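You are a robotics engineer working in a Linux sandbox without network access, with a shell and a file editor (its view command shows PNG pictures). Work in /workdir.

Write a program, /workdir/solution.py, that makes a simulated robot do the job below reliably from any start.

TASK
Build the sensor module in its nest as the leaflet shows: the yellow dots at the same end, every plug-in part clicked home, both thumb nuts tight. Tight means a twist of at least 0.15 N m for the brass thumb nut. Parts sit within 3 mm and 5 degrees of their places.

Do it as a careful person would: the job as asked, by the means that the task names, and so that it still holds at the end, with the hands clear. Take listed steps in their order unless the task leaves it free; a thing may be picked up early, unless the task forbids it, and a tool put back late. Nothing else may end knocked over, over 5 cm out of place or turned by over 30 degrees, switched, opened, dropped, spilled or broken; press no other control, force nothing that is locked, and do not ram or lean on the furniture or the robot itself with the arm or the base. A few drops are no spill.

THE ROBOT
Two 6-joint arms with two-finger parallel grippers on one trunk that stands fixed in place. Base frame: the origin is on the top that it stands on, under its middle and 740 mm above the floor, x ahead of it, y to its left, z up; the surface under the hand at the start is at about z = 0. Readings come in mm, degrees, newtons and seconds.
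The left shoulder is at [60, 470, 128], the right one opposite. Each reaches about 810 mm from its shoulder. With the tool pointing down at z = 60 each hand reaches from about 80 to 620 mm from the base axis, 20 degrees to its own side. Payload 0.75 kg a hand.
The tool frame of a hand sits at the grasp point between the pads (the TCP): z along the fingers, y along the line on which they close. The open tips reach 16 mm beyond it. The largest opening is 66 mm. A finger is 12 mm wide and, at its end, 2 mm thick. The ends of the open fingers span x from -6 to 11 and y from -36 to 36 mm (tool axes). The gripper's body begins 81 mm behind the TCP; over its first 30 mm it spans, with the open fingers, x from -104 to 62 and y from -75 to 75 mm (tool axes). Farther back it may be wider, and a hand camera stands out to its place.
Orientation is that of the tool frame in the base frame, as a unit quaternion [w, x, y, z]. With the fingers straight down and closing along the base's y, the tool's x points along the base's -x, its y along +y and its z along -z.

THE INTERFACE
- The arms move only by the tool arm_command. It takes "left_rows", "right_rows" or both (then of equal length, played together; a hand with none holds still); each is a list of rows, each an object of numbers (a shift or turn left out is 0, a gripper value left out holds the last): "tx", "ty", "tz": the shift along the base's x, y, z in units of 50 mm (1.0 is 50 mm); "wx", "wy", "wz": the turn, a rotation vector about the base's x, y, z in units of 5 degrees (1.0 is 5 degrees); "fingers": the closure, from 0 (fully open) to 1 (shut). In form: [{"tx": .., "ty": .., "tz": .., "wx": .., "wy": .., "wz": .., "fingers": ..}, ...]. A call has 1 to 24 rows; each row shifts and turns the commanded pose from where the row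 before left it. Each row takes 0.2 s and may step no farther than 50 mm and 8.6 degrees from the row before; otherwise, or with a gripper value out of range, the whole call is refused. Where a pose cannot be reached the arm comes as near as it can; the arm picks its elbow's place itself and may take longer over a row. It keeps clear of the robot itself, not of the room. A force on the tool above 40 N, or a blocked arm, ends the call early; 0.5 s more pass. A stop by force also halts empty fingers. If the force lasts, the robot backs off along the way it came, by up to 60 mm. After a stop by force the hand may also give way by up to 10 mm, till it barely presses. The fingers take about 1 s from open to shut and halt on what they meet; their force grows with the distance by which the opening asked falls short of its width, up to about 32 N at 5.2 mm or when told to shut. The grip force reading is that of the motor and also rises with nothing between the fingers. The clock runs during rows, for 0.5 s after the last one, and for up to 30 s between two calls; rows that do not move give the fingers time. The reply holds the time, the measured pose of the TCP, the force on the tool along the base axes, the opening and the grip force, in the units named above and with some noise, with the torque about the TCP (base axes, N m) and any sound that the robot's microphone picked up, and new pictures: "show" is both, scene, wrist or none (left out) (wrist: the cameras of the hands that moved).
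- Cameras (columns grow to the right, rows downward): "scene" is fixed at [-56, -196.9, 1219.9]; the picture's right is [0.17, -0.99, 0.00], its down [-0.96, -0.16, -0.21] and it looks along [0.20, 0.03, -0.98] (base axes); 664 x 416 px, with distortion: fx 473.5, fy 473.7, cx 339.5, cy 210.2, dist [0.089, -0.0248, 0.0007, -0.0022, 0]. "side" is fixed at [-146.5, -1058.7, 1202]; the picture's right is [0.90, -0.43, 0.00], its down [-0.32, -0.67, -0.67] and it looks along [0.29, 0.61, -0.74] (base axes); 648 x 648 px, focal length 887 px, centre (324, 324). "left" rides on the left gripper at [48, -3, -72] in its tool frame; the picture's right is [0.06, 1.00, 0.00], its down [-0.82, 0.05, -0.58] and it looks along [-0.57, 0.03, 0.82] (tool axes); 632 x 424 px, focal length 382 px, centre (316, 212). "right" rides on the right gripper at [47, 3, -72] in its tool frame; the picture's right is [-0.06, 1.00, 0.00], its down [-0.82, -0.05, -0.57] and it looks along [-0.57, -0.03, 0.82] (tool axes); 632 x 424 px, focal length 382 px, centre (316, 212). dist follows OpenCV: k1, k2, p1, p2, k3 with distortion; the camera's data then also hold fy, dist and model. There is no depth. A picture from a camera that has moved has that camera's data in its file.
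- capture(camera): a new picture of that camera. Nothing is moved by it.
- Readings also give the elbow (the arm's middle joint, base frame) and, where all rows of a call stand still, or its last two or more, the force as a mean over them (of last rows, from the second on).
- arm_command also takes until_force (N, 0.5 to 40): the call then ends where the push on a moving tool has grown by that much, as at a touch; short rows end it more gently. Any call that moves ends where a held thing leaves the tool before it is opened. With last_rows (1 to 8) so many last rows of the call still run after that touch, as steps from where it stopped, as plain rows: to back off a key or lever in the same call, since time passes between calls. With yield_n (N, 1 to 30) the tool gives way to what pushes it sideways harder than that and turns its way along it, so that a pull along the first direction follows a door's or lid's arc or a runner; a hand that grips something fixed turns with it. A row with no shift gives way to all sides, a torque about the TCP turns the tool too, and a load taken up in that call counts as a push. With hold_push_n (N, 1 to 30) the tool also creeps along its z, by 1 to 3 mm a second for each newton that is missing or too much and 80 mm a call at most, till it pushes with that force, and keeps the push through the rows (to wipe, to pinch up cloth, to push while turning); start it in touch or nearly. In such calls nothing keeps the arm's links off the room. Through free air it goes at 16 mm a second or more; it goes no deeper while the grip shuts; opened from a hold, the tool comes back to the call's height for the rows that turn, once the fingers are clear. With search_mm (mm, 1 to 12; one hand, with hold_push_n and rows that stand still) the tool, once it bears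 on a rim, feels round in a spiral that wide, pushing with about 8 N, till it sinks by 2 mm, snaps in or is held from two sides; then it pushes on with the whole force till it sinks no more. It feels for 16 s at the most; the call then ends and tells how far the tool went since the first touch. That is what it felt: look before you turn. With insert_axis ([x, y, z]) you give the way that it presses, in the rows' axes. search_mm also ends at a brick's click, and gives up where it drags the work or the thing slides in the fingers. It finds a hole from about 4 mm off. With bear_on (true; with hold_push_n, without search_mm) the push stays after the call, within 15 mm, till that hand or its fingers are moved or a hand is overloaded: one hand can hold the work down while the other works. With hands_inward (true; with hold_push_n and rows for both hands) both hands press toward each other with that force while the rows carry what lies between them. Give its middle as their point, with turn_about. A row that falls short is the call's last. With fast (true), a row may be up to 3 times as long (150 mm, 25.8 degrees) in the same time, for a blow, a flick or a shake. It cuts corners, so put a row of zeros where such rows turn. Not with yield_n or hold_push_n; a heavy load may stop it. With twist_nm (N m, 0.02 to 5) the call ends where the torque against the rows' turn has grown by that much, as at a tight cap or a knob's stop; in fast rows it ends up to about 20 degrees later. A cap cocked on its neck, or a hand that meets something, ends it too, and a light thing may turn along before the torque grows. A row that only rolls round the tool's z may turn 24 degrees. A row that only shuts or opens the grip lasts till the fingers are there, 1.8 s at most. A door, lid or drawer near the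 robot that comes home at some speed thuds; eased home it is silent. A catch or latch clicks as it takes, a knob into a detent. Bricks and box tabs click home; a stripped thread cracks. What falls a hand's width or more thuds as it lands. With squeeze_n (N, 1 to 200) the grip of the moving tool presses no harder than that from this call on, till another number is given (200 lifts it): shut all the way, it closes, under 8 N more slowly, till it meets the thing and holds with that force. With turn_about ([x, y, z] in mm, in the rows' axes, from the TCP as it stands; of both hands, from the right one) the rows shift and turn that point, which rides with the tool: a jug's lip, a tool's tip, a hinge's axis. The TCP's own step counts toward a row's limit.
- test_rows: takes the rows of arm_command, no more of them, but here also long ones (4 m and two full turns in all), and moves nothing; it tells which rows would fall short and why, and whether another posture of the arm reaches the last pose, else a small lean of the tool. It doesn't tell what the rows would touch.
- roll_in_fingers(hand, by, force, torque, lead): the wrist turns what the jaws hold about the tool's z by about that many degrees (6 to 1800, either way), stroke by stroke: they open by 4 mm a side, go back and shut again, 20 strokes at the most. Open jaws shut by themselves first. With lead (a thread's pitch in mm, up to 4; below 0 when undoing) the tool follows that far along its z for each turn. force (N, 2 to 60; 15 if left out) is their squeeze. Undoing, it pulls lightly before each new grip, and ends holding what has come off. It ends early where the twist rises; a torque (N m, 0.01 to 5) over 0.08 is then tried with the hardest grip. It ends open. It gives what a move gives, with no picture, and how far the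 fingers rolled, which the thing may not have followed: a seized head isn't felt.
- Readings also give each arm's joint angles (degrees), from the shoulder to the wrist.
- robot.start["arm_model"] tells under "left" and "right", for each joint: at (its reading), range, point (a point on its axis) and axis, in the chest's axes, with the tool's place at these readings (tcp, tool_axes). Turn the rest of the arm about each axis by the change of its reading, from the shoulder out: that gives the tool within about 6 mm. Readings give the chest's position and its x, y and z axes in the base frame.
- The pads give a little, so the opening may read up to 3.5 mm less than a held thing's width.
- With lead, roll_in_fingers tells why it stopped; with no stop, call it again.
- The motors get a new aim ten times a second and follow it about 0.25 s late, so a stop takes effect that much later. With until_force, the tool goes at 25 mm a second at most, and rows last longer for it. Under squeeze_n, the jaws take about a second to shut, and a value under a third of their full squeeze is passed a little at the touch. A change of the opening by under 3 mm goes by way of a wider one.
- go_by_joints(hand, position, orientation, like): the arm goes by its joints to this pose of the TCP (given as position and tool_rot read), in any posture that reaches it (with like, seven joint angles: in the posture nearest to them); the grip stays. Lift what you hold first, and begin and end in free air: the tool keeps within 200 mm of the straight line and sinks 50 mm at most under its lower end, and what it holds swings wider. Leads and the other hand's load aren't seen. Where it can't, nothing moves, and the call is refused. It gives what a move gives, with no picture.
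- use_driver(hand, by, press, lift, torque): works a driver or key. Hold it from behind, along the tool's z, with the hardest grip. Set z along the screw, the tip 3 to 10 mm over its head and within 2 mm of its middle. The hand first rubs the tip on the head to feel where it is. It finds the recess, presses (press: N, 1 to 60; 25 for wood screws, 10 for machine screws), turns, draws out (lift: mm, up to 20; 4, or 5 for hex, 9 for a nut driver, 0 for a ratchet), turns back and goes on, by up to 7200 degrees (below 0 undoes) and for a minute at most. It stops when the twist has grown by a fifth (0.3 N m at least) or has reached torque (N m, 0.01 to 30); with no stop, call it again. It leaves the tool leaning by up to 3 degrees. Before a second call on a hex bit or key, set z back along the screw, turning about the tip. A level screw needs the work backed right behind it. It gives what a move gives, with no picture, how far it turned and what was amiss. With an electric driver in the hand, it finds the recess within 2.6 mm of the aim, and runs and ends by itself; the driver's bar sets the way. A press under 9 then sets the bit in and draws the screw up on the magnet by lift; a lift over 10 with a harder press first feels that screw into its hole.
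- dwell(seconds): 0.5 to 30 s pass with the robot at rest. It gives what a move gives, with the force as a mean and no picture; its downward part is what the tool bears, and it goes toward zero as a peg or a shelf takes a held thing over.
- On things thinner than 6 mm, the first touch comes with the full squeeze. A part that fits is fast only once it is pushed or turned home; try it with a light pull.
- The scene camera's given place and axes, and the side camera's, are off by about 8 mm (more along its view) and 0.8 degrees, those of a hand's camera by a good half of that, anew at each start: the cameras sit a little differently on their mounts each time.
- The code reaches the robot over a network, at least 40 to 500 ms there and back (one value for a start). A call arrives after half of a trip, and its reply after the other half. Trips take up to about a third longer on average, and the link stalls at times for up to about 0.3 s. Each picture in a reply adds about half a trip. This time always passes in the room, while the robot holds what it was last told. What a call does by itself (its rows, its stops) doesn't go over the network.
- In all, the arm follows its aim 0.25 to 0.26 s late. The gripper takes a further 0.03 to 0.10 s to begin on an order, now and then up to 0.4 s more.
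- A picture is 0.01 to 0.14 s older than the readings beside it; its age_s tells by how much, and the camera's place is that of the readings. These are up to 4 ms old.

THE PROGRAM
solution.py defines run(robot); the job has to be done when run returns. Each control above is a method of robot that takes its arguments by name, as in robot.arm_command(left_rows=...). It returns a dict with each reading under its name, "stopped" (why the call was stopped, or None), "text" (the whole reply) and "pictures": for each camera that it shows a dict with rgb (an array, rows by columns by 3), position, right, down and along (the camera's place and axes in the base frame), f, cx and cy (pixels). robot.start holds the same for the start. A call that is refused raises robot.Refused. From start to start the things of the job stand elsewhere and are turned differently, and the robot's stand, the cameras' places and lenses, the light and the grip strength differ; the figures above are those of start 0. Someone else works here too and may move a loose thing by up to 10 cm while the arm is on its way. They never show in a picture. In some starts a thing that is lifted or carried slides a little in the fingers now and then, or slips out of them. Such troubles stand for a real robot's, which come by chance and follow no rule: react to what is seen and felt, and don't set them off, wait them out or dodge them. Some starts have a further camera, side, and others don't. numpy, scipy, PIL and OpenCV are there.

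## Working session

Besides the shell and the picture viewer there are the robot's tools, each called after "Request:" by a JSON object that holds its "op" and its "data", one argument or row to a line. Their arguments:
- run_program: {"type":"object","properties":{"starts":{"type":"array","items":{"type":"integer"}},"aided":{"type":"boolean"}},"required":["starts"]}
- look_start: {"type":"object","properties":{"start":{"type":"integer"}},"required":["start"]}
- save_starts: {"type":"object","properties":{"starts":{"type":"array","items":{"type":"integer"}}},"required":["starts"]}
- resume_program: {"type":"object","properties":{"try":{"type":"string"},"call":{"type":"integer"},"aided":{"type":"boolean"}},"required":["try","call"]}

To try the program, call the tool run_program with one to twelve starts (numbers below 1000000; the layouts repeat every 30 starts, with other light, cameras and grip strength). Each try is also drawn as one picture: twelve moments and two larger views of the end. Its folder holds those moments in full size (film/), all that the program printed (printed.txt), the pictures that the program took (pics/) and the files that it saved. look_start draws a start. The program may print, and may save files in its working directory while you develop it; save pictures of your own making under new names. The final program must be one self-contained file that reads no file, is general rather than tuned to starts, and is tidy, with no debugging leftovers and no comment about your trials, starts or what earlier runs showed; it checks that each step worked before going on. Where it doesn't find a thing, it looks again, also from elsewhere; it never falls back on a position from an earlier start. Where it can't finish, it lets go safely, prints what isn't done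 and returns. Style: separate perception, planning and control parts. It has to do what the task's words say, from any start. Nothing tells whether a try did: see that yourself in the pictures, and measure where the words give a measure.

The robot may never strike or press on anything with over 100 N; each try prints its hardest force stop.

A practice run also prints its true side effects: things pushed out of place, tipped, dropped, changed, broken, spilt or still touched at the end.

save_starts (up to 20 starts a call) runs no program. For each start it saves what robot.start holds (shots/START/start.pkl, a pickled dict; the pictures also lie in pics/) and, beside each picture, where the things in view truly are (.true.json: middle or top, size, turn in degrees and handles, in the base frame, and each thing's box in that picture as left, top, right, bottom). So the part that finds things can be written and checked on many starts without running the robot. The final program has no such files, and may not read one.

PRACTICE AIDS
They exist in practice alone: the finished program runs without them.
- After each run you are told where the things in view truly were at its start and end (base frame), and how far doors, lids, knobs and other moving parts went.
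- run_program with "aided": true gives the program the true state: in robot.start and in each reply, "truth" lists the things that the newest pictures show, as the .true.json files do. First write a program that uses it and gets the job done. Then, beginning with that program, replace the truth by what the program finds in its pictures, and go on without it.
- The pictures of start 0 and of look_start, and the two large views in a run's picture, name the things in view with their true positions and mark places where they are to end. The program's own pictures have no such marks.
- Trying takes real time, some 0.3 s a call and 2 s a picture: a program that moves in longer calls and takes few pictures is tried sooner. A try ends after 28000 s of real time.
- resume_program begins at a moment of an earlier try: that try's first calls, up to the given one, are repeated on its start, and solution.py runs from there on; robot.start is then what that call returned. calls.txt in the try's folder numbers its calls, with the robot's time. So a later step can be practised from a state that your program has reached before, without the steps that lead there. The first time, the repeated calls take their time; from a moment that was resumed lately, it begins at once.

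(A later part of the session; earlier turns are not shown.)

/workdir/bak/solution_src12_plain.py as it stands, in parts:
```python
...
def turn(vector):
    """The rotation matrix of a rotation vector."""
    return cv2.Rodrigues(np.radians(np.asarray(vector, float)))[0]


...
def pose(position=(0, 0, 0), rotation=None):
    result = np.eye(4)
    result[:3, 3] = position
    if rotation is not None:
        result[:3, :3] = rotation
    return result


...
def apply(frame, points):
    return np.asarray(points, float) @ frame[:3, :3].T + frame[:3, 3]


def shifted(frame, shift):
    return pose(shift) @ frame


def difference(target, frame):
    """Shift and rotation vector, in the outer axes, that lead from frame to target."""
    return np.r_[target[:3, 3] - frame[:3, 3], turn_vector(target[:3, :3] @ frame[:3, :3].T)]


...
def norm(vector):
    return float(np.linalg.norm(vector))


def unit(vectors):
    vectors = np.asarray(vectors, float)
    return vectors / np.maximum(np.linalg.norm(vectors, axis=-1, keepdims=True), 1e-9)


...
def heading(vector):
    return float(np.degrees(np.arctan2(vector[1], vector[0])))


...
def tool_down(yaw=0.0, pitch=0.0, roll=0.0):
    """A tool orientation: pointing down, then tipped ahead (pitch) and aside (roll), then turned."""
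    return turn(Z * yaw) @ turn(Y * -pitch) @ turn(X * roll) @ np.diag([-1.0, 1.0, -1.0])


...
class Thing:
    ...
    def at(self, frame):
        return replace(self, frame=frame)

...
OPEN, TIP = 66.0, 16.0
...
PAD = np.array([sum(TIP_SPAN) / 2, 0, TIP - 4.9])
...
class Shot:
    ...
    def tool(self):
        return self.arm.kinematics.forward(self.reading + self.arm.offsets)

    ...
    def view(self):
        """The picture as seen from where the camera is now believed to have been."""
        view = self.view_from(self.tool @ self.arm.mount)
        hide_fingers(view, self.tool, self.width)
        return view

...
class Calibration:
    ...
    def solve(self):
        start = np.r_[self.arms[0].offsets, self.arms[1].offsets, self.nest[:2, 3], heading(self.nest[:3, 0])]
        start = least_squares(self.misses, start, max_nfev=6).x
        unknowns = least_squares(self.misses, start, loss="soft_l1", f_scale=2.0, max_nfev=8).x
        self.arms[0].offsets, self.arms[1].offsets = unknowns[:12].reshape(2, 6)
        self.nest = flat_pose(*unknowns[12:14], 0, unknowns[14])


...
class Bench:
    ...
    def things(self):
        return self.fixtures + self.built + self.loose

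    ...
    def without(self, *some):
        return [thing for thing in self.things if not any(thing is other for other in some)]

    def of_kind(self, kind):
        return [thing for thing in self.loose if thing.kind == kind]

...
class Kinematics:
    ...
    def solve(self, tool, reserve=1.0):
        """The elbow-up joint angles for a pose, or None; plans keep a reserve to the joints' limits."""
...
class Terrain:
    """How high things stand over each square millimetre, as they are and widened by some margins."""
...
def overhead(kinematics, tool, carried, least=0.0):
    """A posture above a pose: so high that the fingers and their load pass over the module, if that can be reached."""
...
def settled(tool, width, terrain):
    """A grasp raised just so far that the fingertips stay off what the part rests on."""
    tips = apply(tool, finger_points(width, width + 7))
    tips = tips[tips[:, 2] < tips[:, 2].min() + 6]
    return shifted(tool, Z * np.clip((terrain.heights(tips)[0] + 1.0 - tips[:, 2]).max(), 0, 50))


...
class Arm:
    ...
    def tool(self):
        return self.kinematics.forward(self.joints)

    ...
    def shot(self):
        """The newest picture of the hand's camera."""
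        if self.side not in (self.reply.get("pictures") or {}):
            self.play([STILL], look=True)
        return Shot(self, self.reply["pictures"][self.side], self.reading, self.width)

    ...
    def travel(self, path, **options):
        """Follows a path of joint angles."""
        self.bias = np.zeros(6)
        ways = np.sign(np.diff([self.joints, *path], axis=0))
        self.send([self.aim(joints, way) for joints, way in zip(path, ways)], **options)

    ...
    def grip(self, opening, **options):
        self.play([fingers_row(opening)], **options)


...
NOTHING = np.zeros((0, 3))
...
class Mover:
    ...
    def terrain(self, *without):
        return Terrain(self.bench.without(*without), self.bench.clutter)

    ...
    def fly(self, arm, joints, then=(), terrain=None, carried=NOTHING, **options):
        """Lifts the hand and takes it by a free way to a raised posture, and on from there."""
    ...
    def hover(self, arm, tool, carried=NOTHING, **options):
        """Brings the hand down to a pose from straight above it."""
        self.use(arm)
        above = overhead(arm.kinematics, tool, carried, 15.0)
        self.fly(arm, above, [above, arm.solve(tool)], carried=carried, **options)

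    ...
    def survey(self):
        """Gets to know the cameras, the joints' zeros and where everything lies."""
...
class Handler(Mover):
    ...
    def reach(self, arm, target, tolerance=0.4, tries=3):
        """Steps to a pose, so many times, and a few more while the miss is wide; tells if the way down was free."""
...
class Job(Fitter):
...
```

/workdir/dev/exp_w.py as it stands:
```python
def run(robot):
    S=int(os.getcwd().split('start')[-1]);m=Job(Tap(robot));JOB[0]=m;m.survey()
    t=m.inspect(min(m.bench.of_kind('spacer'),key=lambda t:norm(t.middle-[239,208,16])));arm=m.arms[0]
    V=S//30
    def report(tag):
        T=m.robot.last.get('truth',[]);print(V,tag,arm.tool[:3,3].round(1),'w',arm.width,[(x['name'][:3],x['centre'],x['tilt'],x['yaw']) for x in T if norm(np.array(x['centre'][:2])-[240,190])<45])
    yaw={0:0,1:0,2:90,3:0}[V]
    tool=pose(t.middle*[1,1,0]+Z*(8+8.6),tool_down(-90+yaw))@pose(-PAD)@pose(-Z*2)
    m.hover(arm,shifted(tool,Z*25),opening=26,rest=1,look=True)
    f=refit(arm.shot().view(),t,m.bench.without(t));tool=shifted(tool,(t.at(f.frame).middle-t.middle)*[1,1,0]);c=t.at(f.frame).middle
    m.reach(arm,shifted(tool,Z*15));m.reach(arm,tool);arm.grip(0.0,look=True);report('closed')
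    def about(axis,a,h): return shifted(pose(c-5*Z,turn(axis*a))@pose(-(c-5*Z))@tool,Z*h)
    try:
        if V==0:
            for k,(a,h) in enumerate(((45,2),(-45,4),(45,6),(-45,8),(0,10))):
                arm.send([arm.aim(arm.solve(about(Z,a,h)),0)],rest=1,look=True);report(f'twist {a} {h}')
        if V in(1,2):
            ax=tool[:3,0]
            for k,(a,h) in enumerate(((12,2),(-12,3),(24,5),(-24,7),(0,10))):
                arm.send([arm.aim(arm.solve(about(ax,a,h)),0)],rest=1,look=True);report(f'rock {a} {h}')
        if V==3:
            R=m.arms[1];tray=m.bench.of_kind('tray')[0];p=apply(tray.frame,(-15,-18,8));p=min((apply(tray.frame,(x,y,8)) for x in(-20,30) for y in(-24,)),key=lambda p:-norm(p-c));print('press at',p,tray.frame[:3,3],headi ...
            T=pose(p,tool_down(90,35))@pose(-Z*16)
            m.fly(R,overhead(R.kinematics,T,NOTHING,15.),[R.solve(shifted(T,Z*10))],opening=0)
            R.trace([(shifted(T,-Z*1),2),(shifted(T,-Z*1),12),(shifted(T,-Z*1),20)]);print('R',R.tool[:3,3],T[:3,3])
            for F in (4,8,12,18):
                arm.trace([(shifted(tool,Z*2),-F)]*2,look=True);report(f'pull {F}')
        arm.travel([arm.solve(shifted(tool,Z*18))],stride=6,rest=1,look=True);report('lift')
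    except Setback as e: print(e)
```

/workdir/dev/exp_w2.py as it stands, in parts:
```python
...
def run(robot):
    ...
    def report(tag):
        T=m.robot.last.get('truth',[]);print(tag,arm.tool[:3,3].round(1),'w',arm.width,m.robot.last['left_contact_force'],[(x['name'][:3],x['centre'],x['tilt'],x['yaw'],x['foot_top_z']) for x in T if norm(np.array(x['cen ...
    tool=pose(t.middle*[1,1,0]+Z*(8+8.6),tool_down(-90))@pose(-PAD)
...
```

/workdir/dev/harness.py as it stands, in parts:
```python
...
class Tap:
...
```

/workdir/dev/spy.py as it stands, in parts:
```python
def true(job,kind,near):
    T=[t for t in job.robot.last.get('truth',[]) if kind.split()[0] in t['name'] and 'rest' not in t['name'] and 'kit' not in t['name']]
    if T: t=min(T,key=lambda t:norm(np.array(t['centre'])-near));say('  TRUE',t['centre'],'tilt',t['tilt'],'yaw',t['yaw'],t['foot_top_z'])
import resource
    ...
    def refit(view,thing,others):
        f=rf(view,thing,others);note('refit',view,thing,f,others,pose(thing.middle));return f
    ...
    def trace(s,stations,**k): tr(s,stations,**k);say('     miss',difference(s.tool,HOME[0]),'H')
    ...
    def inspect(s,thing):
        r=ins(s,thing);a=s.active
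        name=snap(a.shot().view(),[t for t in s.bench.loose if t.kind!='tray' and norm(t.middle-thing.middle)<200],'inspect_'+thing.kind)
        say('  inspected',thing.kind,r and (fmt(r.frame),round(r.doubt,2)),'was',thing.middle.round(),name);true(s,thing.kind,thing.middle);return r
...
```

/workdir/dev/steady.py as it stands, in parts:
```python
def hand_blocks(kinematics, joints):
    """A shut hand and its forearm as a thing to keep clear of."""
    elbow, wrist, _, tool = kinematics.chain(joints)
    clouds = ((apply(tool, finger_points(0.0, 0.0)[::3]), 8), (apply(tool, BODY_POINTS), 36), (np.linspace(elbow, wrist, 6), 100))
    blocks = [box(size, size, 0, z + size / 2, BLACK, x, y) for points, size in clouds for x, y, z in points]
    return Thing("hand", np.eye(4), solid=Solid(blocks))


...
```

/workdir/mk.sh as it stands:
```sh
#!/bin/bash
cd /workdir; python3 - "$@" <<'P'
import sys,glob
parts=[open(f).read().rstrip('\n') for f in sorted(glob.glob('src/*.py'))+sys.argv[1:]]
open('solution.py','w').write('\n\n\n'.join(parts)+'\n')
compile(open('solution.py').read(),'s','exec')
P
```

```bash
cd /workdir && cat > dev/exp_w3.py <<'P'
def run(robot):
    S=int(os.getcwd().split('start')[-1]);V=(S-122)//30%4;m=Job(Tap(robot));JOB[0]=m;m.survey()
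    t=m.inspect(min(m.bench.of_kind('spacer'),key=lambda t:norm(t.middle-[239,208,16])));L,R=m.arms;tray=m.bench.of_kind('tray')[0]
    def report(tag):
        T=m.robot.last.get('truth',[]);print(V,tag,L.tool[:3,3].round(1),'w',L.width,m.robot.last['left_contact_force'],m.robot.last['right_contact_force'],[(x['name'][:3],x['centre'],x['tilt'],x['yaw'],x['foot_top_z']) for x in T if norm(np.array(x['centre'][:2])-[240,190])<45])
    tip=apply(tray.frame,(52,30,8))
    P=pose(tip,tool_down(heading(tip-R.kinematics.shoulder)+15,46)@turn(Z*90))@pose(-PAD[0]*X-TIP*Z)
    zdir={0:[.67,0,-.74],1:[.67,0,-.74],2:[.67,0,-.74],3:[.45,-.5,-.74]}[V]
    y=unit(np.cross(zdir,[zdir[0],zdir[1],0]));z=unit(zdir);x=np.cross(y,z)
    if x[2]<0: x,y=-x,-y
    rot=np.stack([x,y,z],1);tool=pose(apply(t.frame,(0,0,9.5))-rot@PAD,rot);tool=settled(tool,12.,m.terrain(t))
    try:
        m.hover(L,shifted(tool,Z*25),opening=26,rest=1,look=True)
        f=refit(L.shot().view(),t,m.bench.without(t));tool=shifted(tool,(t.at(f.frame).middle-t.middle)*[1,1,0]);c=t.at(f.frame).middle
        m.hover(R,shifted(P,Z*12),opening=0,rest=1)
        m.reach(R,shifted(P,Z*5),0.8,2)
        R.trace([(shifted(P,-Z*.5),2),(shifted(P,-Z*.5),10),(shifted(P,-Z*.5),18),(shifted(P,-Z*.5),26)],rest=2);print('R',difference(R.tool,P),m.robot.last['right_contact_force'])
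        m.bench.fixtures.append(hand_blocks(R.kinematics,R.joints));m.active=L
        above=overhead(L.kinematics,shifted(tool,Z*25),NOTHING,15.)
        m.fly(L,above,[above,L.solve(shifted(tool,Z*22))],opening=26,rest=1,look=True,terrain=Terrain(m.bench.things[:0]+[o for o in m.bench.things if o.kind!='hand']))
        for rnd in range(2):
            m.reach(L,shifted(tool,Z*14),.8,2);m.reach(L,tool,.7,2);L.grip(0.0,look=True);report('closed')
            def about(axis,a,h): return shifted(pose(c,turn(axis*a))@pose(-c)@tool,Z*h)
            for F in (6,10,14,18,23,28):
                if V==1 and rnd==1 or V==2: ax=tool[:3,1] if V==2 else unit(tool[:3,2]*[1,1,0]);L.trace([(about(ax,a,1),-F) for a in (0,4,4,0,-4,-4)*2]+[(about(ax,0,1),-F)],rest=3,look=True)
                else: L.trace([(shifted(tool,Z*1),-F)]*2,rest=20,look=True)
                report(f'pull {F}')
                if L.width<7 or L.tool[2,3]>tool[2,3]+8: break
            L.travel([L.solve(shifted(L.tool,Z*0.5))],opening=26,rest=3)
            L.travel([L.solve(shifted(tool,Z*22))],stride=8,rest=1,look=True);report('open')
    except Setback as e: print(e)
P
./mk.sh dev/harness.py dev/spy.py dev/steady.py dev/exp_w3.py
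```

```text
(no output)
```

Request:
{"op": "run_program", "data": {
  "starts": [122,152,182,212],
  "aided": true
}}

```text
start 122: the program ran to its end; ended at 157 s after 48 calls; force stops 0; side effects: none; picture: runs/038_start122/film.png
truly, at the start (base frame, mm): circuit board middle [47.0, -293.0, 5.0], turned 24.0 degrees; clear cover middle [374.0, -397.0, 28.0], turned -93.0 degrees; spacer middle [71.0, 68.0, 7.0], turned 140.0 degrees; spacer middle [239.0, 208.0, 16.0], turned 0.0 degrees; spacer middle [231.0, 113.0, 6.0], turned 3.0 degrees; spacer middle [166.0, 231.0, 7.0], turned 40.0 degrees; terminal plug middle [367.0, 289.0, 20.0], turned 148.0 degrees; blade fuse middle [331.0, 408.0, 5.0], turned -10.0 degrees; blade fuse middle [365.0, -1.0, 5.0], turned 73.0 degrees; relay middle [181.0, 383.0, 16.0], turned 19.0 degrees; red sensor card middle [240.0, 155.0, 25.0], turned -90.0 degrees; blue sensor card middle [300.0, 305.0, 25.0], turned -90.0 degrees; yellow sensor card middle [240.0, 255.0, 25.0], turned -90.0 degrees; terminal plug middle [355.0, 224.0, 20.0], turned -169.0 degrees; brass thumb nut middle [482.0, 275.0, 8.0], turned 168.0 degrees; brass thumb nut middle [394.0, 234.0, 16.0], turned 113.0 degrees
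truly, at the end (base frame, mm): circuit board middle [47.0, -293.0, 5.0], turned 24.0 degrees; clear cover middle [374.0, -397.0, 28.0], turned -93.0 degrees; spacer middle [71.0, 68.0, 7.0], turned 140.0 degrees; spacer middle [243.0, 202.0, 19.0], turned 0.0 degrees; spacer middle [232.0, 106.0, 6.0], turned 1.0 degrees; spacer middle [166.0, 231.0, 7.0], turned 40.0 degrees; terminal plug middle [370.0, 283.0, 20.0], turned 149.0 degrees; blade fuse middle [331.0, 408.0, 5.0], turned -10.0 degrees; blade fuse middle [365.0, -1.0, 5.0], turned 73.0 degrees; relay middle [181.0, 383.0, 16.0], turned 19.0 degrees; red sensor card middle [244.0, 148.0, 25.0], turned -89.0 degrees; blue sensor card middle [303.0, 299.0, 25.0], turned -89.0 degrees; yellow sensor card middle [243.0, 248.0, 25.0], turned -89.0 degrees; terminal plug middle [358.0, 218.0, 20.0], turned -168.0 degrees; brass thumb nut middle [482.0, 275.0, 8.0], turned 168.0 degrees; brass thumb nut middle [397.0, 229.0, 16.0], turned 114.0 degrees
R [ 0.61 -1.23  3.21 -1.15 -2.7   1.5 ] [9.0, 24.1, 23.5]
0 closed [227.2 202.4  28.8] w 12.9 [-1.6, -3.9, 2.1] [4.1, 12.2, 27.1] [('spa', [238.0, 206.0, 16.0], 1, 0.0, [9.0, 23.0]), ('red', [239.0, 153.0, 24.0], 0, -90.0, [9.0, 40.0])]
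0 pull 6 [227.2 203.2  29.7] w 10.6 [-3.4, -10.2, -11.6] [4.3, 11.6, 27.1] [('spa', [238.0, 206.0, 16.0], 1, 0.0, [9.0, 24.0]), ('red', [239.0, 152.0, 25.0], 0, -90.0, [9.0, 40.0])]
0 pull 10 [227.8 202.4  30.7] w 10.6 [-4.8, 3.3, -19.0] [3.9, 8.2, 28.7] [('spa', [239.0, 205.0, 17.0], 2, 0.0, [10.0, 24.0]), ('red', [240.0, 151.0, 25.0], 0, -90.0, [9.0, 40.0])]
0 pull 14 [231.1 201.   33.9] w 10.6 [-7.3, 3.1, -21.5] [3.9, 4.9, 31.0] [('spa', [241.0, 203.0, 18.0], 3, 0.0, [10.0, 25.0]), ('red', [242.0, 150.0, 25.0], 0, -90.0, [9.0, 40.0])]
0 pull 18 [234.3 199.7  36.5] w 10.2 [-9.6, 6.6, -24.2] [3.4, 2.5, 31.7] [('spa', [243.0, 202.0, 18.0], 6, 0.0, [10.0, 26.0]), ('red', [244.0, 148.0, 25.0], 0, -89.0, [9.0, 40.0])]
the left arm stopped: stopped in row 3 (left hand): the held thing left the tool; the commanded pose is now the measured one

start 152: the program ran to its end; ended at 141 s after 47 calls; force stops 0; side effects: none; picture: runs/038_start152/film.png
truly, at the start (base frame, mm): circuit board middle [47.0, -293.0, 5.0], turned 24.0 degrees; clear cover middle [374.0, -397.0, 28.0], turned -93.0 degrees; spacer middle [71.0, 68.0, 7.0], turned 140.0 degrees; spacer middle [239.0, 208.0, 16.0], turned 0.0 degrees; spacer middle [231.0, 113.0, 6.0], turned 3.0 degrees; spacer middle [166.0, 231.0, 7.0], turned 40.0 degrees; terminal plug middle [367.0, 289.0, 20.0], turned 148.0 degrees; blade fuse middle [331.0, 408.0, 5.0], turned -10.0 degrees; blade fuse middle [365.0, -1.0, 5.0], turned 73.0 degrees; relay middle [181.0, 383.0, 16.0], turned 19.0 degrees; red sensor card middle [240.0, 155.0, 25.0], turned -90.0 degrees; blue sensor card middle [300.0, 305.0, 25.0], turned -90.0 degrees; yellow sensor card middle [240.0, 255.0, 25.0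], turned -90.0 degrees; terminal plug middle [355.0, 224.0, 20.0], turned -169.0 degrees; brass thumb nut middle [482.0, 275.0, 8.0], turned 168.0 degrees; brass thumb nut middle [394.0, 234.0, 16.0], turned 113.0 degrees
truly, at the end (base frame, mm): circuit board middle [47.0, -293.0, 5.0], turned 24.0 degrees; clear cover middle [374.0, -397.0, 28.0], turned -93.0 degrees; spacer middle [71.0, 68.0, 7.0], turned 140.0 degrees; spacer middle [239.0, 205.0, 17.0], turned 0.0 degrees; spacer middle [231.0, 109.0, 6.0], turned 0.0 degrees; spacer middle [166.0, 231.0, 7.0], turned 40.0 degrees; terminal plug middle [366.0, 286.0, 20.0], turned 148.0 degrees; blade fuse middle [331.0, 408.0, 5.0], turned -10.0 degrees; blade fuse middle [365.0, -1.0, 5.0], turned 73.0 degrees; relay middle [181.0, 383.0, 16.0], turned 19.0 degrees; red sensor card middle [240.0, 151.0, 25.0], turned -90.0 degrees; blue sensor card middle [299.0, 302.0, 25.0], turned -90.0 degrees; yellow sensor card middle [239.0, 251.0, 25.0], turned -90.0 degrees; terminal plug middle [354.0, 221.0, 20.0], turned -169.0 degrees; brass thumb nut middle [482.0, 275.0, 8.0], turned 168.0 degrees; brass thumb nut middle [393.0, 231.0, 16.0], turned 113.0 degrees
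R [-0.29 -2.46  2.95 -1.46 -2.71  1.55] [8.0, 22.7, 25.4]
1 closed [228.  201.8  27.8] w 12.9 [-0.7, 3.9, 3.3] [5.4, 13.8, 29.1] [('spa', [238.0, 206.0, 16.0], 1, 0.0, [9.0, 23.0]), ('red', [239.0, 153.0, 24.0], 0, -90.0, [9.0, 40.0])]
1 pull 6 [228.3 202.8  29.9] w 10.7 [0.1, -6.9, -10.8] [4.4, 12.7, 28.7] [('spa', [238.0, 206.0, 17.0], 1, 0.0, [9.0, 24.0]), ('red', [239.0, 152.0, 25.0], 0, -90.0, [9.0, 40.0])]
1 pull 10 [229.7 202.   31.7] w 10.7 [-7.2, 3.4, -17.5] [3.5, 8.7, 30.4] [('spa', [239.0, 205.0, 17.0], 2, 0.0, [10.0, 24.0]), ('red', [239.0, 152.0, 25.0], 0, -90.0, [9.0, 40.0])]
the left arm stopped: stopped in row 6 (left hand): the held thing left the tool; the commanded pose is now the measured one

start 182: the program ran to its end; ended at 130 s after 48 calls; force stops 0; side effects: none; picture: runs/038_start182/film.png
truly, at the start (base frame, mm): circuit board middle [47.0, -293.0, 5.0], turned 24.0 degrees; clear cover middle [374.0, -398.0, 28.0], turned -93.0 degrees; spacer middle [71.0, 68.0, 7.0], turned 140.0 degrees; spacer middle [239.0, 208.0, 16.0], turned 0.0 degrees; spacer middle [231.0, 113.0, 6.0], turned 3.0 degrees; spacer middle [166.0, 231.0, 7.0], turned 40.0 degrees; terminal plug middle [367.0, 289.0, 20.0], turned 148.0 degrees; blade fuse middle [331.0, 408.0, 5.0], turned -10.0 degrees; blade fuse middle [365.0, -1.0, 5.0], turned 73.0 degrees; relay middle [181.0, 383.0, 16.0], turned 19.0 degrees; red sensor card middle [240.0, 155.0, 25.0], turned -90.0 degrees; blue sensor card middle [300.0, 305.0, 25.0], turned -90.0 degrees; yellow sensor card middle [240.0, 255.0, 25.0], turned -90.0 degrees; terminal plug middle [355.0, 224.0, 20.0], turned -169.0 degrees; brass thumb nut middle [482.0, 275.0,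 8.0], turned 168.0 degrees; brass thumb nut middle [394.0, 234.0, 16.0], turned 113.0 degrees
truly, at the end (base frame, mm): circuit board middle [47.0, -293.0, 5.0], turned 24.0 degrees; clear cover middle [374.0, -398.0, 28.0], turned -93.0 degrees; spacer middle [71.0, 68.0, 7.0], turned 140.0 degrees; spacer middle [239.0, 206.0, 17.0], turned 0.0 degrees; spacer middle [231.0, 110.0, 6.0], turned 0.0 degrees; spacer middle [166.0, 231.0, 7.0], turned 40.0 degrees; terminal plug middle [367.0, 286.0, 20.0], turned 148.0 degrees; blade fuse middle [331.0, 408.0, 5.0], turned -10.0 degrees; blade fuse middle [365.0, -1.0, 5.0], turned 73.0 degrees; relay middle [181.0, 383.0, 16.0], turned 19.0 degrees; red sensor card middle [240.0, 152.0, 25.0], turned -90.0 degrees; blue sensor card middle [300.0, 302.0, 25.0], turned -90.0 degrees; yellow sensor card middle [240.0, 252.0, 25.0], turned -90.0 degrees; terminal plug middle [355.0, 221.0, 20.0], turned -169.0 degrees; brass thumb nut middle [482.0, 275.0, 8.0], turned 168.0 degrees; brass thumb nut middle [394.0, 231.0, 16.0], turned 113.0 degrees
R [ 0.08 -1.01  2.25 -1.66 -2.69  1.57] [7.3, 20.4, 24.5]
2 closed [229.  205.5  29.1] w 10.4 [0.0, 0.0, -2.9] [5.1, 13.5, 26.6] [('spa', [238.0, 206.0, 16.0], 1, 0.0, [9.0, 23.0]), ('red', [240.0, 153.0, 25.0], 0, -90.0, [9.0, 40.0])]
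2 pull 6 [230.4 204.8  31.2] w 10.4 [-5.8, 0.8, -1.4] [4.3, 12.6, 27.8] [('spa', [239.0, 206.0, 16.0], 1, 0.0, [9.0, 24.0]), ('red', [240.0, 153.0, 25.0], 0, -90.0, [9.0, 40.0])]
2 pull 10 [232.4 204.3  34. ] w 10.4 [-5.8, 2.1, -5.3] [3.1, 11.3, 29.3] [('spa', [239.0, 205.0, 17.0], 3, 0.0, [9.0, 24.0]), ('red', [240.0, 152.0, 25.0], 0, -90.0, [9.0, 40.0])]
the left arm stopped: stopped in row 5 (left hand): the held thing left the tool; the commanded pose is now the measured one

start 212: the program ran to its end; ended at 119 s after 41 calls; force stops 0; side effects: slim kit is still touched; picture: runs/038_start212/film.png
truly, at the start (base frame, mm): circuit board middle [47.0, -293.0, 5.0], turned 24.0 degrees; clear cover middle [374.0, -397.0, 28.0], turned -93.0 degrees; spacer middle [71.0, 68.0, 7.0], turned 140.0 degrees; spacer middle [239.0, 208.0, 16.0], turned 0.0 degrees; spacer middle [231.0, 113.0, 6.0], turned 3.0 degrees; spacer middle [166.0, 231.0, 7.0], turned 40.0 degrees; terminal plug middle [367.0, 289.0, 20.0], turned 148.0 degrees; blade fuse middle [331.0, 408.0, 5.0], turned -10.0 degrees; blade fuse middle [365.0, -1.0, 5.0], turned 73.0 degrees; relay middle [181.0, 383.0, 16.0], turned 19.0 degrees; red sensor card middle [240.0, 155.0, 25.0], turned -90.0 degrees; blue sensor card middle [300.0, 305.0, 25.0], turned -90.0 degrees; yellow sensor card middle [240.0, 255.0, 25.0], turned -90.0 degrees; terminal plug middle [355.0, 224.0, 20.0], turned -169.0 degrees; brass thumb nut middle [482.0, 275.0, 8.0], turned 168.0 degrees; brass thumb nut middle [394.0, 234.0, 16.0], turned 113.0 degrees
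truly, at the end (base frame, mm): circuit board middle [47.0, -293.0, 5.0], turned 24.0 degrees; clear cover middle [374.0, -397.0, 28.0], turned -93.0 degrees; spacer middle [71.0, 68.0, 7.0], turned 140.0 degrees; spacer middle [238.0, 207.0, 16.0], turned 0.0 degrees; spacer middle [231.0, 111.0, 6.0], turned 2.0 degrees; spacer middle [166.0, 231.0, 7.0], turned 40.0 degrees; terminal plug middle [366.0, 287.0, 20.0], turned 148.0 degrees; blade fuse middle [331.0, 408.0, 5.0], turned -10.0 degrees; blade fuse middle [365.0, -1.0, 5.0], turned 73.0 degrees; relay middle [181.0, 383.0, 16.0], turned 19.0 degrees; red sensor card middle [240.0, 153.0, 24.0], turned -90.0 degrees; blue sensor card middle [299.0, 303.0, 25.0], turned -90.0 degrees; yellow sensor card middle [240.0, 253.0, 25.0], turned -90.0 degrees; terminal plug middle [355.0, 222.0, 20.0], turned -169.0 degrees; brass thumb nut middle [482.0, 275.0, 8.0], turned 168.0 degrees; brass thumb nut middle [394.0, 233.0, 16.0], turned 113.0 degrees
R [-0.07 -2.03  3.03 -1.57 -2.6   1.85] [4.8, 14.4, 25.9]
the left arm can't reach [232. 214.  29.]
```

```bash
cd /workdir; cat src/c5_parts.py src/f3_fit.py
```

```text
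# =============================================================================
# Perception: the small parts
# =============================================================================

KINDS_OF_COLOUR = {"red": ("red card",), "blue": ("blue card",), "green": ("plug",),
                   "warm": ("fuse", "nut", "yellow card"), "white": ("spacer", "relay")}
ROUND = ("spacer", "nut")
RING = np.array([turn(Z * angle)[:, 0] for angle in range(0, 360, 15)])
FAN = RING[:, :2].T


def resting_turns(kind):
    """The ways in which a part can rest, the steadiest first: its turn, its period in yaw, and the rarity."""
    upright, side, end, head = np.eye(3), turn(Y * 90), turn(X * 90), turn(Y * 180)
    if kind == "spacer":
        return [(upright, 15, 0), (side, 180, 1)]
    if kind == "nut":
        return [(upright, 15, 0), (side, 360, 2), (turn(Y * 51), 360, 2)]
    if kind == "fuse":
        return [(side, 360, 0), (upright, 180, 5), (end, 360, 5), (head, 180, 5)]
    if kind in CARD_COLOURS:
        return [(side, 360, 1), (upright, 180, 0), (end, 360, 3), (head, 180, 3)]
    return [(upright, 180, 0), (side, 360, 1), (end, 360, 1), (head, 180, 3)]


def resting(kind, rotation, x, y, floor):
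    """The pose of a part with its middle over a place and its lowest corner on a floor."""
    solid = SHAPES[kind]
    middle = rotation @ solid.middle
    return pose((x - middle[0], y - middle[1], floor - (solid.corners @ rotation[2]).min()), rotation)


def floor_under(point, things):
    return TRAY_TOP if any(t.kind == "tray" and t.distance([*point[:2], 4])[0] < 0 for t in things) else 0.0


@dataclass
class Blob:
    colour: str
    pixels: np.ndarray
    place: np.ndarray
    floor: float
    range: float


def find_blobs(view, large):
    """Patches of a part's colour and size that none of the large things accounts for."""
    masks, blobs = colour_masks(view.smooth), []
    for colour in KINDS_OF_COLOUR:
        mask = cv2.morphologyEx((masks[colour] & ~view.hidden).astype(np.uint8), cv2.MORPH_OPEN, np.ones((2, 2), np.uint8))
        count, labels, stats, centres = cv2.connectedComponentsWithStats(
            cv2.morphologyEx(mask, cv2.MORPH_CLOSE, np.ones((5, 5), np.uint8)))
        for label in np.flatnonzero(stats[1:, 4] >= 12) + 1:
            floor = floor_under(view.at_height(centres[label], 18.0), large)
            place = view.at_height(centres[label], floor + 10.0)
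            scale = view.depth(place) / view.focal
            if not (50 < stats[label, 4] * scale ** 2 < 1900 and stats[label, 2:4].max() * scale < 62):
                continue
            pixels = np.argwhere(labels == label)[:, ::-1]
            if colour == "white" and np.percentile(view.smooth[pixels[:, 1], pixels[:, 0], 0], 90) < 128:
                continue
            hiding = [thing for thing in large if thing.kind not in ("tray", "arm base")]
            covered = cast(hiding, view.eye, view.rays(pixels[::len(pixels) // 30 + 1]))[3] >= 0
            ring = np.round(view.project(place * [1, 1, 0] + 36 * RING)).astype(int)
            ring = ring[view.sees(ring)]
            ring = ring[cast(large, view.eye, view.rays(ring))[3] < 0]
            if covered.mean() < 0.6 and (floor > 0 or masks["bench"][ring[:, 1], ring[:, 0]].sum() >= 0.4 * len(ring)):
                whole = view.sees(pixels[:, None] + 2 * CUBE[::2, :2]).all()
                slant = max(angle_between(view.eye - place, Z) - 35, 0)
                blobs.append(Blob(colour, pixels, place, floor, norm(view.eye - place) + 10 * slant + 500 * (not whole)))
    return blobs


def guesses(view, blob, kind):
    """For each way of resting, the poses whose coloured outline is most like the blob: misfit, rarity and thing."""
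    solid = SHAPES[kind]
    coloured = np.concatenate([hull for hull, piece in zip(solid.hulls, solid.pieces)
                               if piece.colour == solid.pieces[0].colour])
    extents = (blob.pixels @ FAN).max(0) + 0.5
    for rotation, period, rarity in resting_turns(kind):
        ranked = []
        for yaw in range(0, period, 15):
            frame = resting(kind, turn(Z * yaw) @ rotation, *blob.place[:2], blob.floor)
            misses = extents - (view.project(apply(frame, coloured)) @ FAN).max(0)
            shift = FAN @ misses * 2 / len(misses)
            middle = apply(frame, solid.middle)
            frame = shifted(frame, view.at_height(view.project(middle) + shift, middle[2]) - middle)
            ranked.append((np.std(misses - shift @ FAN) + 0.3 * abs(misses.mean()), yaw, frame))
        ranked.sort(key=lambda entry: entry[0])
        taken = []
        for miss, yaw, frame in ranked:
            if len(taken) < max(period // 90, 1) and all(abs(wrapped(yaw - other, period)) > 50 for other in taken):
                taken.append(yaw)
                yield miss * view.depth(blob.place) / view.focal, rarity, Thing(kind, frame)


def unlikeness(view, thing, others, pixels):
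    """How badly the picture agrees at these pixels with the thing being there; each face has its own shading."""
    _, colour, gloss, owner = cast([thing, *others], view.eye, view.rays(pixels))
    steps = contrast(view.smooth[pixels[:, 1], pixels[:, 0]], colour)
    faces = np.unique((colour / 12).round() @ [1, 32, 1024], return_inverse=True)[1]
    means = np.stack([np.bincount(faces, step) for step in steps.T], 1) / np.bincount(faces)[:, None]
    leeway = np.where(owner[:, None] == 0, [0.35, 0.3, 0.2, 0.45], [0.25, 0.1, 0.1, 0.1])
    leeway[gloss, 0] = 0.7
    steps -= 0.9 * means[faces].clip(-leeway, leeway)
    return float((np.linalg.norm(steps, axis=1) - 0.08).clip(0, 0.6).mean())


def surroundings(view, middle, radius):
    size = radius * view.focal / view.depth(middle)
    steps = np.linspace(-size, size, 36)
    grid = np.stack(np.meshgrid(steps, steps), -1).reshape(-1, 2)
    pixels = np.round(grid[np.hypot(*grid.T) <= size] + view.project(middle)).astype(int)
    return pixels[view.sees(pixels)]


RESTING, LEANING = (4, 4, 0.7, 0.7, 0.7, 10), (4, 4, 4, 7, 7, 5)


def which_way_up(view, nut):
    """The pose of a nut that seems to stand upright: on its head, its dark bore shows higher above its rim."""
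    heights = np.arange(10, 28, 0.5)
    discs = 2.7 * RING + heights[:, None, None] * Z
    brightness = view.colours(view.project(apply(nut.frame, discs)))[..., :2].mean((1, 2))
    if heights[brightness.argmin()] < 18.7:
        return nut.frame
    frame = nut.frame @ pose(Z * 16, turn(Y * 180))
    rim = apply(frame, Z * 11)
    return shifted(frame, view.at_height(view.project(apply(nut.frame, Z * 11)), rim[2]) - rim)


def propped(view, thing, others):
    """The poses in which a part may lean on the edge of the tray, if it cuts into that when it lies flat."""
    foot = thing.corners * [1, 1, 0] + 3 * Z
    for tray in others:
        if tray.kind == "tray" and thing.corners[:, 2].min() < 3 and tray.distance(foot).min() < -1:
            uphill = unit(-tray.distance(foot.mean(0) + 10 * RING) @ RING)
            for angle in (12, 24):
                frame = pose(thing.middle, turn(np.cross(uphill, Z) * angle)) @ pose(-thing.middle) @ thing.frame
                yield thing.at(grounded(view, thing, frame))


def grounded(view, thing, frame):
    """A pose moved along the line of sight, so far that the part doesn't sink below where it rests now."""
    sight, sunk = thing.middle - view.eye, thing.corners[:, 2].min() - thing.at(frame).corners[:, 2].min()
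    return shifted(frame, sight * max(sunk, 0) / sight[2])


def identify(view, blob, others, kinds=None, tries=10):
    """The part that a blob most likely is, in its likeliest pose."""
    options = sorted((guess for kind in kinds or KINDS_OF_COLOUR[blob.colour] for guess in guesses(view, blob, kind)),
                     key=lambda guess: guess[0] + 0.3 * guess[1])
    others = overlapping(view, options[0][2], others, 30)
    pixels = surroundings(view, blob.place, norm(options[0][2].solid.high - options[0][2].solid.low) / 2 + 1)

    def judged(guess, rarity):
        fit = fit_thing(view, guess, RESTING, others, reaches=(6, 4))
        doubt = unlikeness(view, guess.at(fit.frame), others, pixels) + 0.08 * (1 - fit.support) + 0.01 * rarity
        return Thing(guess.kind, fit.frame, doubt, blob.range)

    results = []
    for miss, rarity, guess in options[:tries]:
        if miss < 2 * options[0][0] + 1.5:
            results.append(judged(guess, rarity))
            results += [judged(leaning, rarity) for leaning in propped(view, results[-1], others)]
    thing = min(results, key=lambda thing: thing.doubt)
    if thing.kind == "nut" and thing.frame[2, 2] > 0.9:
        thing.frame = which_way_up(view, thing)
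    return thing


def refit(view, thing, others):
    """A part's exact pose in a near view: resting as it was, or leaning if the picture says so."""
    flat = fit_thing(view, thing, RESTING, others, reaches=(18, 9, 5, 4))
    leaning = fit_thing(view, thing.at(flat.frame), LEANING, others, reaches=(10, 6, 4))
    if leaning.support < flat.support + 0.04 or angle_between(leaning.frame[2, :3], flat.frame[2, :3]) < 3:
        return flat
    return replace(leaning, frame=grounded(view, thing, leaning.frame))
# =============================================================================
# Control: putting parts in their seats
# =============================================================================

TIGHT = 0.15
LONG_STROKE, SHORT_STROKE, STROKES_TO_SEAT = 64.0, 40.0, 36
WIDE_GRIP, LIGHT_GRIP, FULL_GRIP = fingers_row(NUT_WIDTH + 6), fingers_row(NUT_WIDTH - 3.5), fingers_row(0)
# where to try for a seat, from the place that the picture gives: along and across the module
TRIALS = ((0, 0), (0, 0), (1.5, 0), (-1.5, 0), (0, 1.5), (0, -1.5), (3, 0), (-3, 0))
# parts that hide their seats when held, and from how high the empty hand looks at those beforehand
HIDING = {"board": 70, "cover": 80, "nut": 45}
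MOST_LEAN, UNSNAPPED = 3.8, 3.0


def height_over(arm, home):
    return arm.tool[2, 3] - home[2, 3]


def distance_aside(arm, home):
    return norm((arm.tool - home)[:2, 3])


def plumb(arm, home, height):
    """The pose at a height over `home`, but sideways where the tool is now."""
    return shifted(home, (arm.tool - home)[:3, 3] * [1, 1, 0] + Z * height)


class Fitter(Handler):
    """Puts the held part in its seat; `home` is always the tool's pose with the part seated."""

    def fit_base(self, shot, seat, spread, reaches):
        """Fits the thing that takes a part, about that part's seat."""
        base = self.bench.built_in(seat.on)
        others = self.bench.things + ([] if self.held is None else [self.held.at(shot.tool @ self.grasp)])
        return fit_thing(shot.view(), base, spread, others, pose((base.frame @ seat.frame)[:3, 3]), reaches)

    def sight(self, shot, seat):
        """The pose of a seat as it shows in a picture."""
        fit = self.fit_base(shot, seat, (2, 2, 1, 0.4, 0.4, 0.6), (16, 8, 4))
        if fit.support < 0.2:
            raise Setback(f"the place of the {seat.kind} isn't seen")
        return fit.frame @ seat.frame

    def line_up(self, shot, move, seat):
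        """Finds `home`, if the part still sits so in the fingers that it can be put in."""
        seated = self.tool_for(self.bench.built_in(seat.on).frame @ seat.frame, shot.tool)
        astray = difference(seated, move.give.tool)
        if norm(astray[3:]) > 20 or astray[2] < -4 \
                or self.terrain().room(shifted(seated, Z * 2), move.give.width, move.give.width + 4) < 0:
            raise Setback(f"the {seat.kind} has shifted too far in the fingers")
        return self.tool_for(move.goal, shot.tool)

    def enter(self, arm, home, seat):
        """Lowers the part; where it bears on a rim, rubs it lightly in a spiral. Tells if it went in."""
        plugged = seat.on == "board"
        deep, inside = max(seat.entry - 9, 0 if plugged else -1), seat.entry - (2.8 if plugged else 4.8)
        self.reach(arm, shifted(home, Z * np.clip(height_over(arm, home), seat.entry + 1, seat.entry + 2.5)))
        arm.trace([(shifted(home, Z * height), 0) for height in np.linspace(seat.entry, deep, 4)])
        if height_over(arm, home) > inside:
            centre, radius = plumb(arm, home, height_over(arm, home) - 1.5), 2.2 if plugged else 3.0
            spiral = [shifted(centre, radius * min(0.3 + k / 10, 1) * turn(Z * 45 * k)[:, 0]) for k in range(17)]
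            arm.trace([(tool, 1.0) for tool in [*spiral, centre]] + [(plumb(arm, home, deep), 0)] * 2)
        if not self.still_holding():
            raise Setback(f"the {seat.kind} has slipped")
        return height_over(arm, home) < inside and distance_aside(arm, home) < 4.3

    def press(self, arm, home):
        """Presses the part into its socket harder and harder, till it snaps; not hard if it stays as high as the rim."""
        start = plumb(arm, home, 0)
        for force in (4, 7, 10, 13, 17):
            if "snap" in arm.heard or distance_aside(arm, start) > 3 or force > 10 and height_over(arm, home) > 4.4:
                break
            tool = shifted(start, Z * (height_over(arm, home) - 1.5))
            arm.trace([(tool, force - 1.5), (tool, force)])
        arm.step(arm.tool, free=False)

    def lower(self, arm, home):
        """Slides the part down its posts or studs; tells if it got to their foot, and not beside them."""
        for _ in range(4):
            arm.trace([(plumb(arm, home, height), 0) for height in np.linspace(height_over(arm, home), -2, 4)[1:]])
            if height_over(arm, home) < 2.5:
                break
        return height_over(arm, home) < 3.6 and distance_aside(arm, home) < 4.3

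    def sits(self, arm, home):
        """Whether a small part is in its seat also by the picture, as it may have given way in the fingers."""
        miss = difference(arm.tool @ self.imprint.follow(arm.shot())[0] @ self.grasp, home @ self.grasp)
        return norm(miss[:2]) < 4.3 and miss[2] < 4.6 and norm(miss[3:]) < 15

    def caught(self, arm, seat, before):
        """Lifts the part a little; if the board comes with it, the socket has a grip on it and it is set down again."""
        if arm.command is None:
            arm.anchor()
        low = arm.tool
        for height in (3.5, 4.5, 5, 5):
            arm.step(plumb(arm, low, height))
            if height_over(arm, low) > 3.5:
                break
        was, now = ((self.fit_base(shot, seat, (3, 3, 4, 1, 2, 1), (20, 10, 6, 4)).frame @ seat.frame)[2, 3]
                    for shot in (before, arm.shot()))
        if height_over(arm, low) - (now - was) > max(height_over(arm, low), 3.5) / 2:
            return False
        arm.trace([(plumb(arm, low, 2), 0), (plumb(arm, low, -0.5), 0)])
        return True

    def put_in(self, arm, home, seat, shot):
        """One attempt to get the held part into its seat, so that it may be let go."""
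        arm.heard = ""
        if seat.on != "board":
            return self.enter(arm, home, seat) and self.lower(arm, home) and (seat.kind in LARGE or self.sits(arm, home))
        with contextlib.suppress(Setback):
            self.enter(arm, home, seat)
            self.press(arm, home)
        return "snap" in arm.heard or self.caught(arm, seat, shot)

    def install(self, move, seat):
        """Seats the held part, lets go and makes sure that it is there."""
        arm, thing, base = move.give.arm, self.held, self.bench.built_in(seat.on)
        shot = self.carry(arm, shifted(self.tool_for(move.goal, move.give.tool), Z * (seat.entry + 12)))
        for aside in TRIALS:
            self.check_grasp(shot)
            if seat.kind not in HIDING:
                move.goal = self.sight(shot, seat)
            home = shifted(self.line_up(shot, move, seat), base.frame[:3, :2] @ aside)
            if self.put_in(arm, home, seat, shot):
                break
            arm.travel([arm.solve(plumb(arm, home, seat.entry + 12))], stride=8, rest=1, look=True)
            shot = arm.shot()
        else:
            raise Setback(f"the {seat.kind} doesn't go in")
        self.let_go(arm, move.give.opening)
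        if seat.on == "board":
            self.secure(move.give, thing, seat)
        else:
            self.confirm(arm.shot(), thing, nearest_likeness(thing.kind, move.goal, thing.frame))
        self.count_in(thing, seat)

    def confirm(self, shot, thing, goal):
        """Makes sure by a picture that a part is in its seat."""
        fit = fit_thing(shot.view(), thing.at(goal), (2, 2, 1, 1.5, 1.5, 2), self.bench.without(thing))
        miss = difference(fit.frame @ pose(thing.solid.middle), goal @ pose(thing.solid.middle))
        if fit.support < 0.2 or norm(miss[:2]) > 4 or miss[2] > 3:
            raise Setback(f"the {thing.kind} doesn't sit right")

    def secure(self, hold, thing, seat):
        """Looks at a part in its socket; while it leans or hasn't snapped in, grips it anew, rights it and presses."""
        arm, planned = hold.arm, self.bench.built_in(seat.on).frame @ seat.frame
        for vigour in (1.0, 1.5, 2.0):
            shot, snapped = arm.shot(), "snap" in arm.heard
            goal, proud = self.sight(shot, seat), Z * (0 if snapped else UNSNAPPED)
            thing.frame = shifted(goal, proud)
            lean = lean_in_socket(shot.view(), thing, self.bench.without(thing))
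            if snapped and abs(lean) < MOST_LEAN:
                return
            pivot, home = thing.frame @ pose(Z * NOSE / 2), goal @ inverse(planned) @ hold.tool
            self.reach(arm, shifted(home, proud), 0.7, 2)
            arm.grip(0.0)
            rocks = [pivot @ pose(rotation=turn(Y * -lean * vigour * share)) @ inverse(pivot) for share in (0.5, 1, 1)]
            arm.trace([(rock @ arm.tool, 3.0) for rock in rocks])
            self.press(arm, rocks[-1] @ home)
            self.lift_off(arm, hold.opening)
        if "snap" not in arm.heard:
            raise LookupError(f"the {thing.kind} doesn't click home")

    def count_in(self, thing, seat):
        """Notes a part as built in."""
        base = self.bench.built_in(seat.on)
        self.held, self.hold.arm.heard = None, ""
        self.bench.loose = [other for other in self.bench.loose if other is not thing]
        if seat.kind == "cover":
            self.bench.built = [Thing("module", base.frame)]
        elif seat.on == "board":
            base.solid = Solid(base.solid.pieces + moved(thing.solid.pieces, seat.frame[:3, 3]))
        else:
            self.bench.built.append(Thing(thing.kind, base.frame @ seat.frame))

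    def tighten(self, seat):
        """Runs a nut down its stud, then turns it with a full grip until its twist has twice stopped the hand."""
        while seat.stops < 2:
            arm, tool = self.straddle(seat)
            self.run_down(arm, tool, seat)
            self.pull_up(arm, tool, seat)
            self.free_hand()
        self.bench.built[-1].frame[2, 3] = NUT_SEAT

    def straddle(self, seat):
        """Puts the open fingers of a hand round the nut on a stud; returns the arm and its tool's pose."""
        module = self.bench.built_in(seat.on).frame
        place = (module @ seat.frame)[:3, 3]
        arms = sorted(self.arms, key=lambda arm: arm is not self.active)
        arm, tool = screwing_pose(arms, place, place - module[:3, 3])
        self.hover(arm, shifted(tool, Z * 45), opening=NUT_WIDTH + 10, rest=1, look=True)
        tool = shifted(tool, (self.sight(arm.shot(), seat)[:3, 3] - place) * [1, 1, 0])
        self.reach(arm, shifted(tool, Z * 20), 0.8, 2)
        self.reach(arm, tool, 0.7, 2)
        return arm, tool

    def run_down(self, arm, tool, seat):
        """Makes those of the light strokes that are still to be made."""
        while seat.strokes < STROKES_TO_SEAT:
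            seat.strokes += 2
            arm.play([row for _ in range(2) for row in (
                WIDE_GRIP, *arm.rewind_rows(tool, -LONG_STROKE / 2), STILL, LIGHT_GRIP, *arm.roll_rows(LONG_STROKE), STILL)])
            if arm.width < NUT_WIDTH - 3.4:
                raise Setback("the fingers lost the nut")

    def pull_up(self, arm, tool, seat):
        """Turns the nut till its twist stops the hand; as that eases the hand back, firm strokes follow."""
        def regrip():
            return [WIDE_GRIP, *arm.rewind_rows(tool @ pose(-2.5 * X), -SHORT_STROKE / 2), STILL, STILL, FULL_GRIP]

        for _ in range(20):
            arm.play(regrip())
            if arm.wring(SHORT_STROKE, TIGHT):
                break
        else:
            raise Setback("the nut doesn't get tight")
        seat.stops += 1
        for _ in range(2):
            arm.play([*regrip(), *arm.roll_rows(0.8 * SHORT_STROKE, 12.0), STILL])
```

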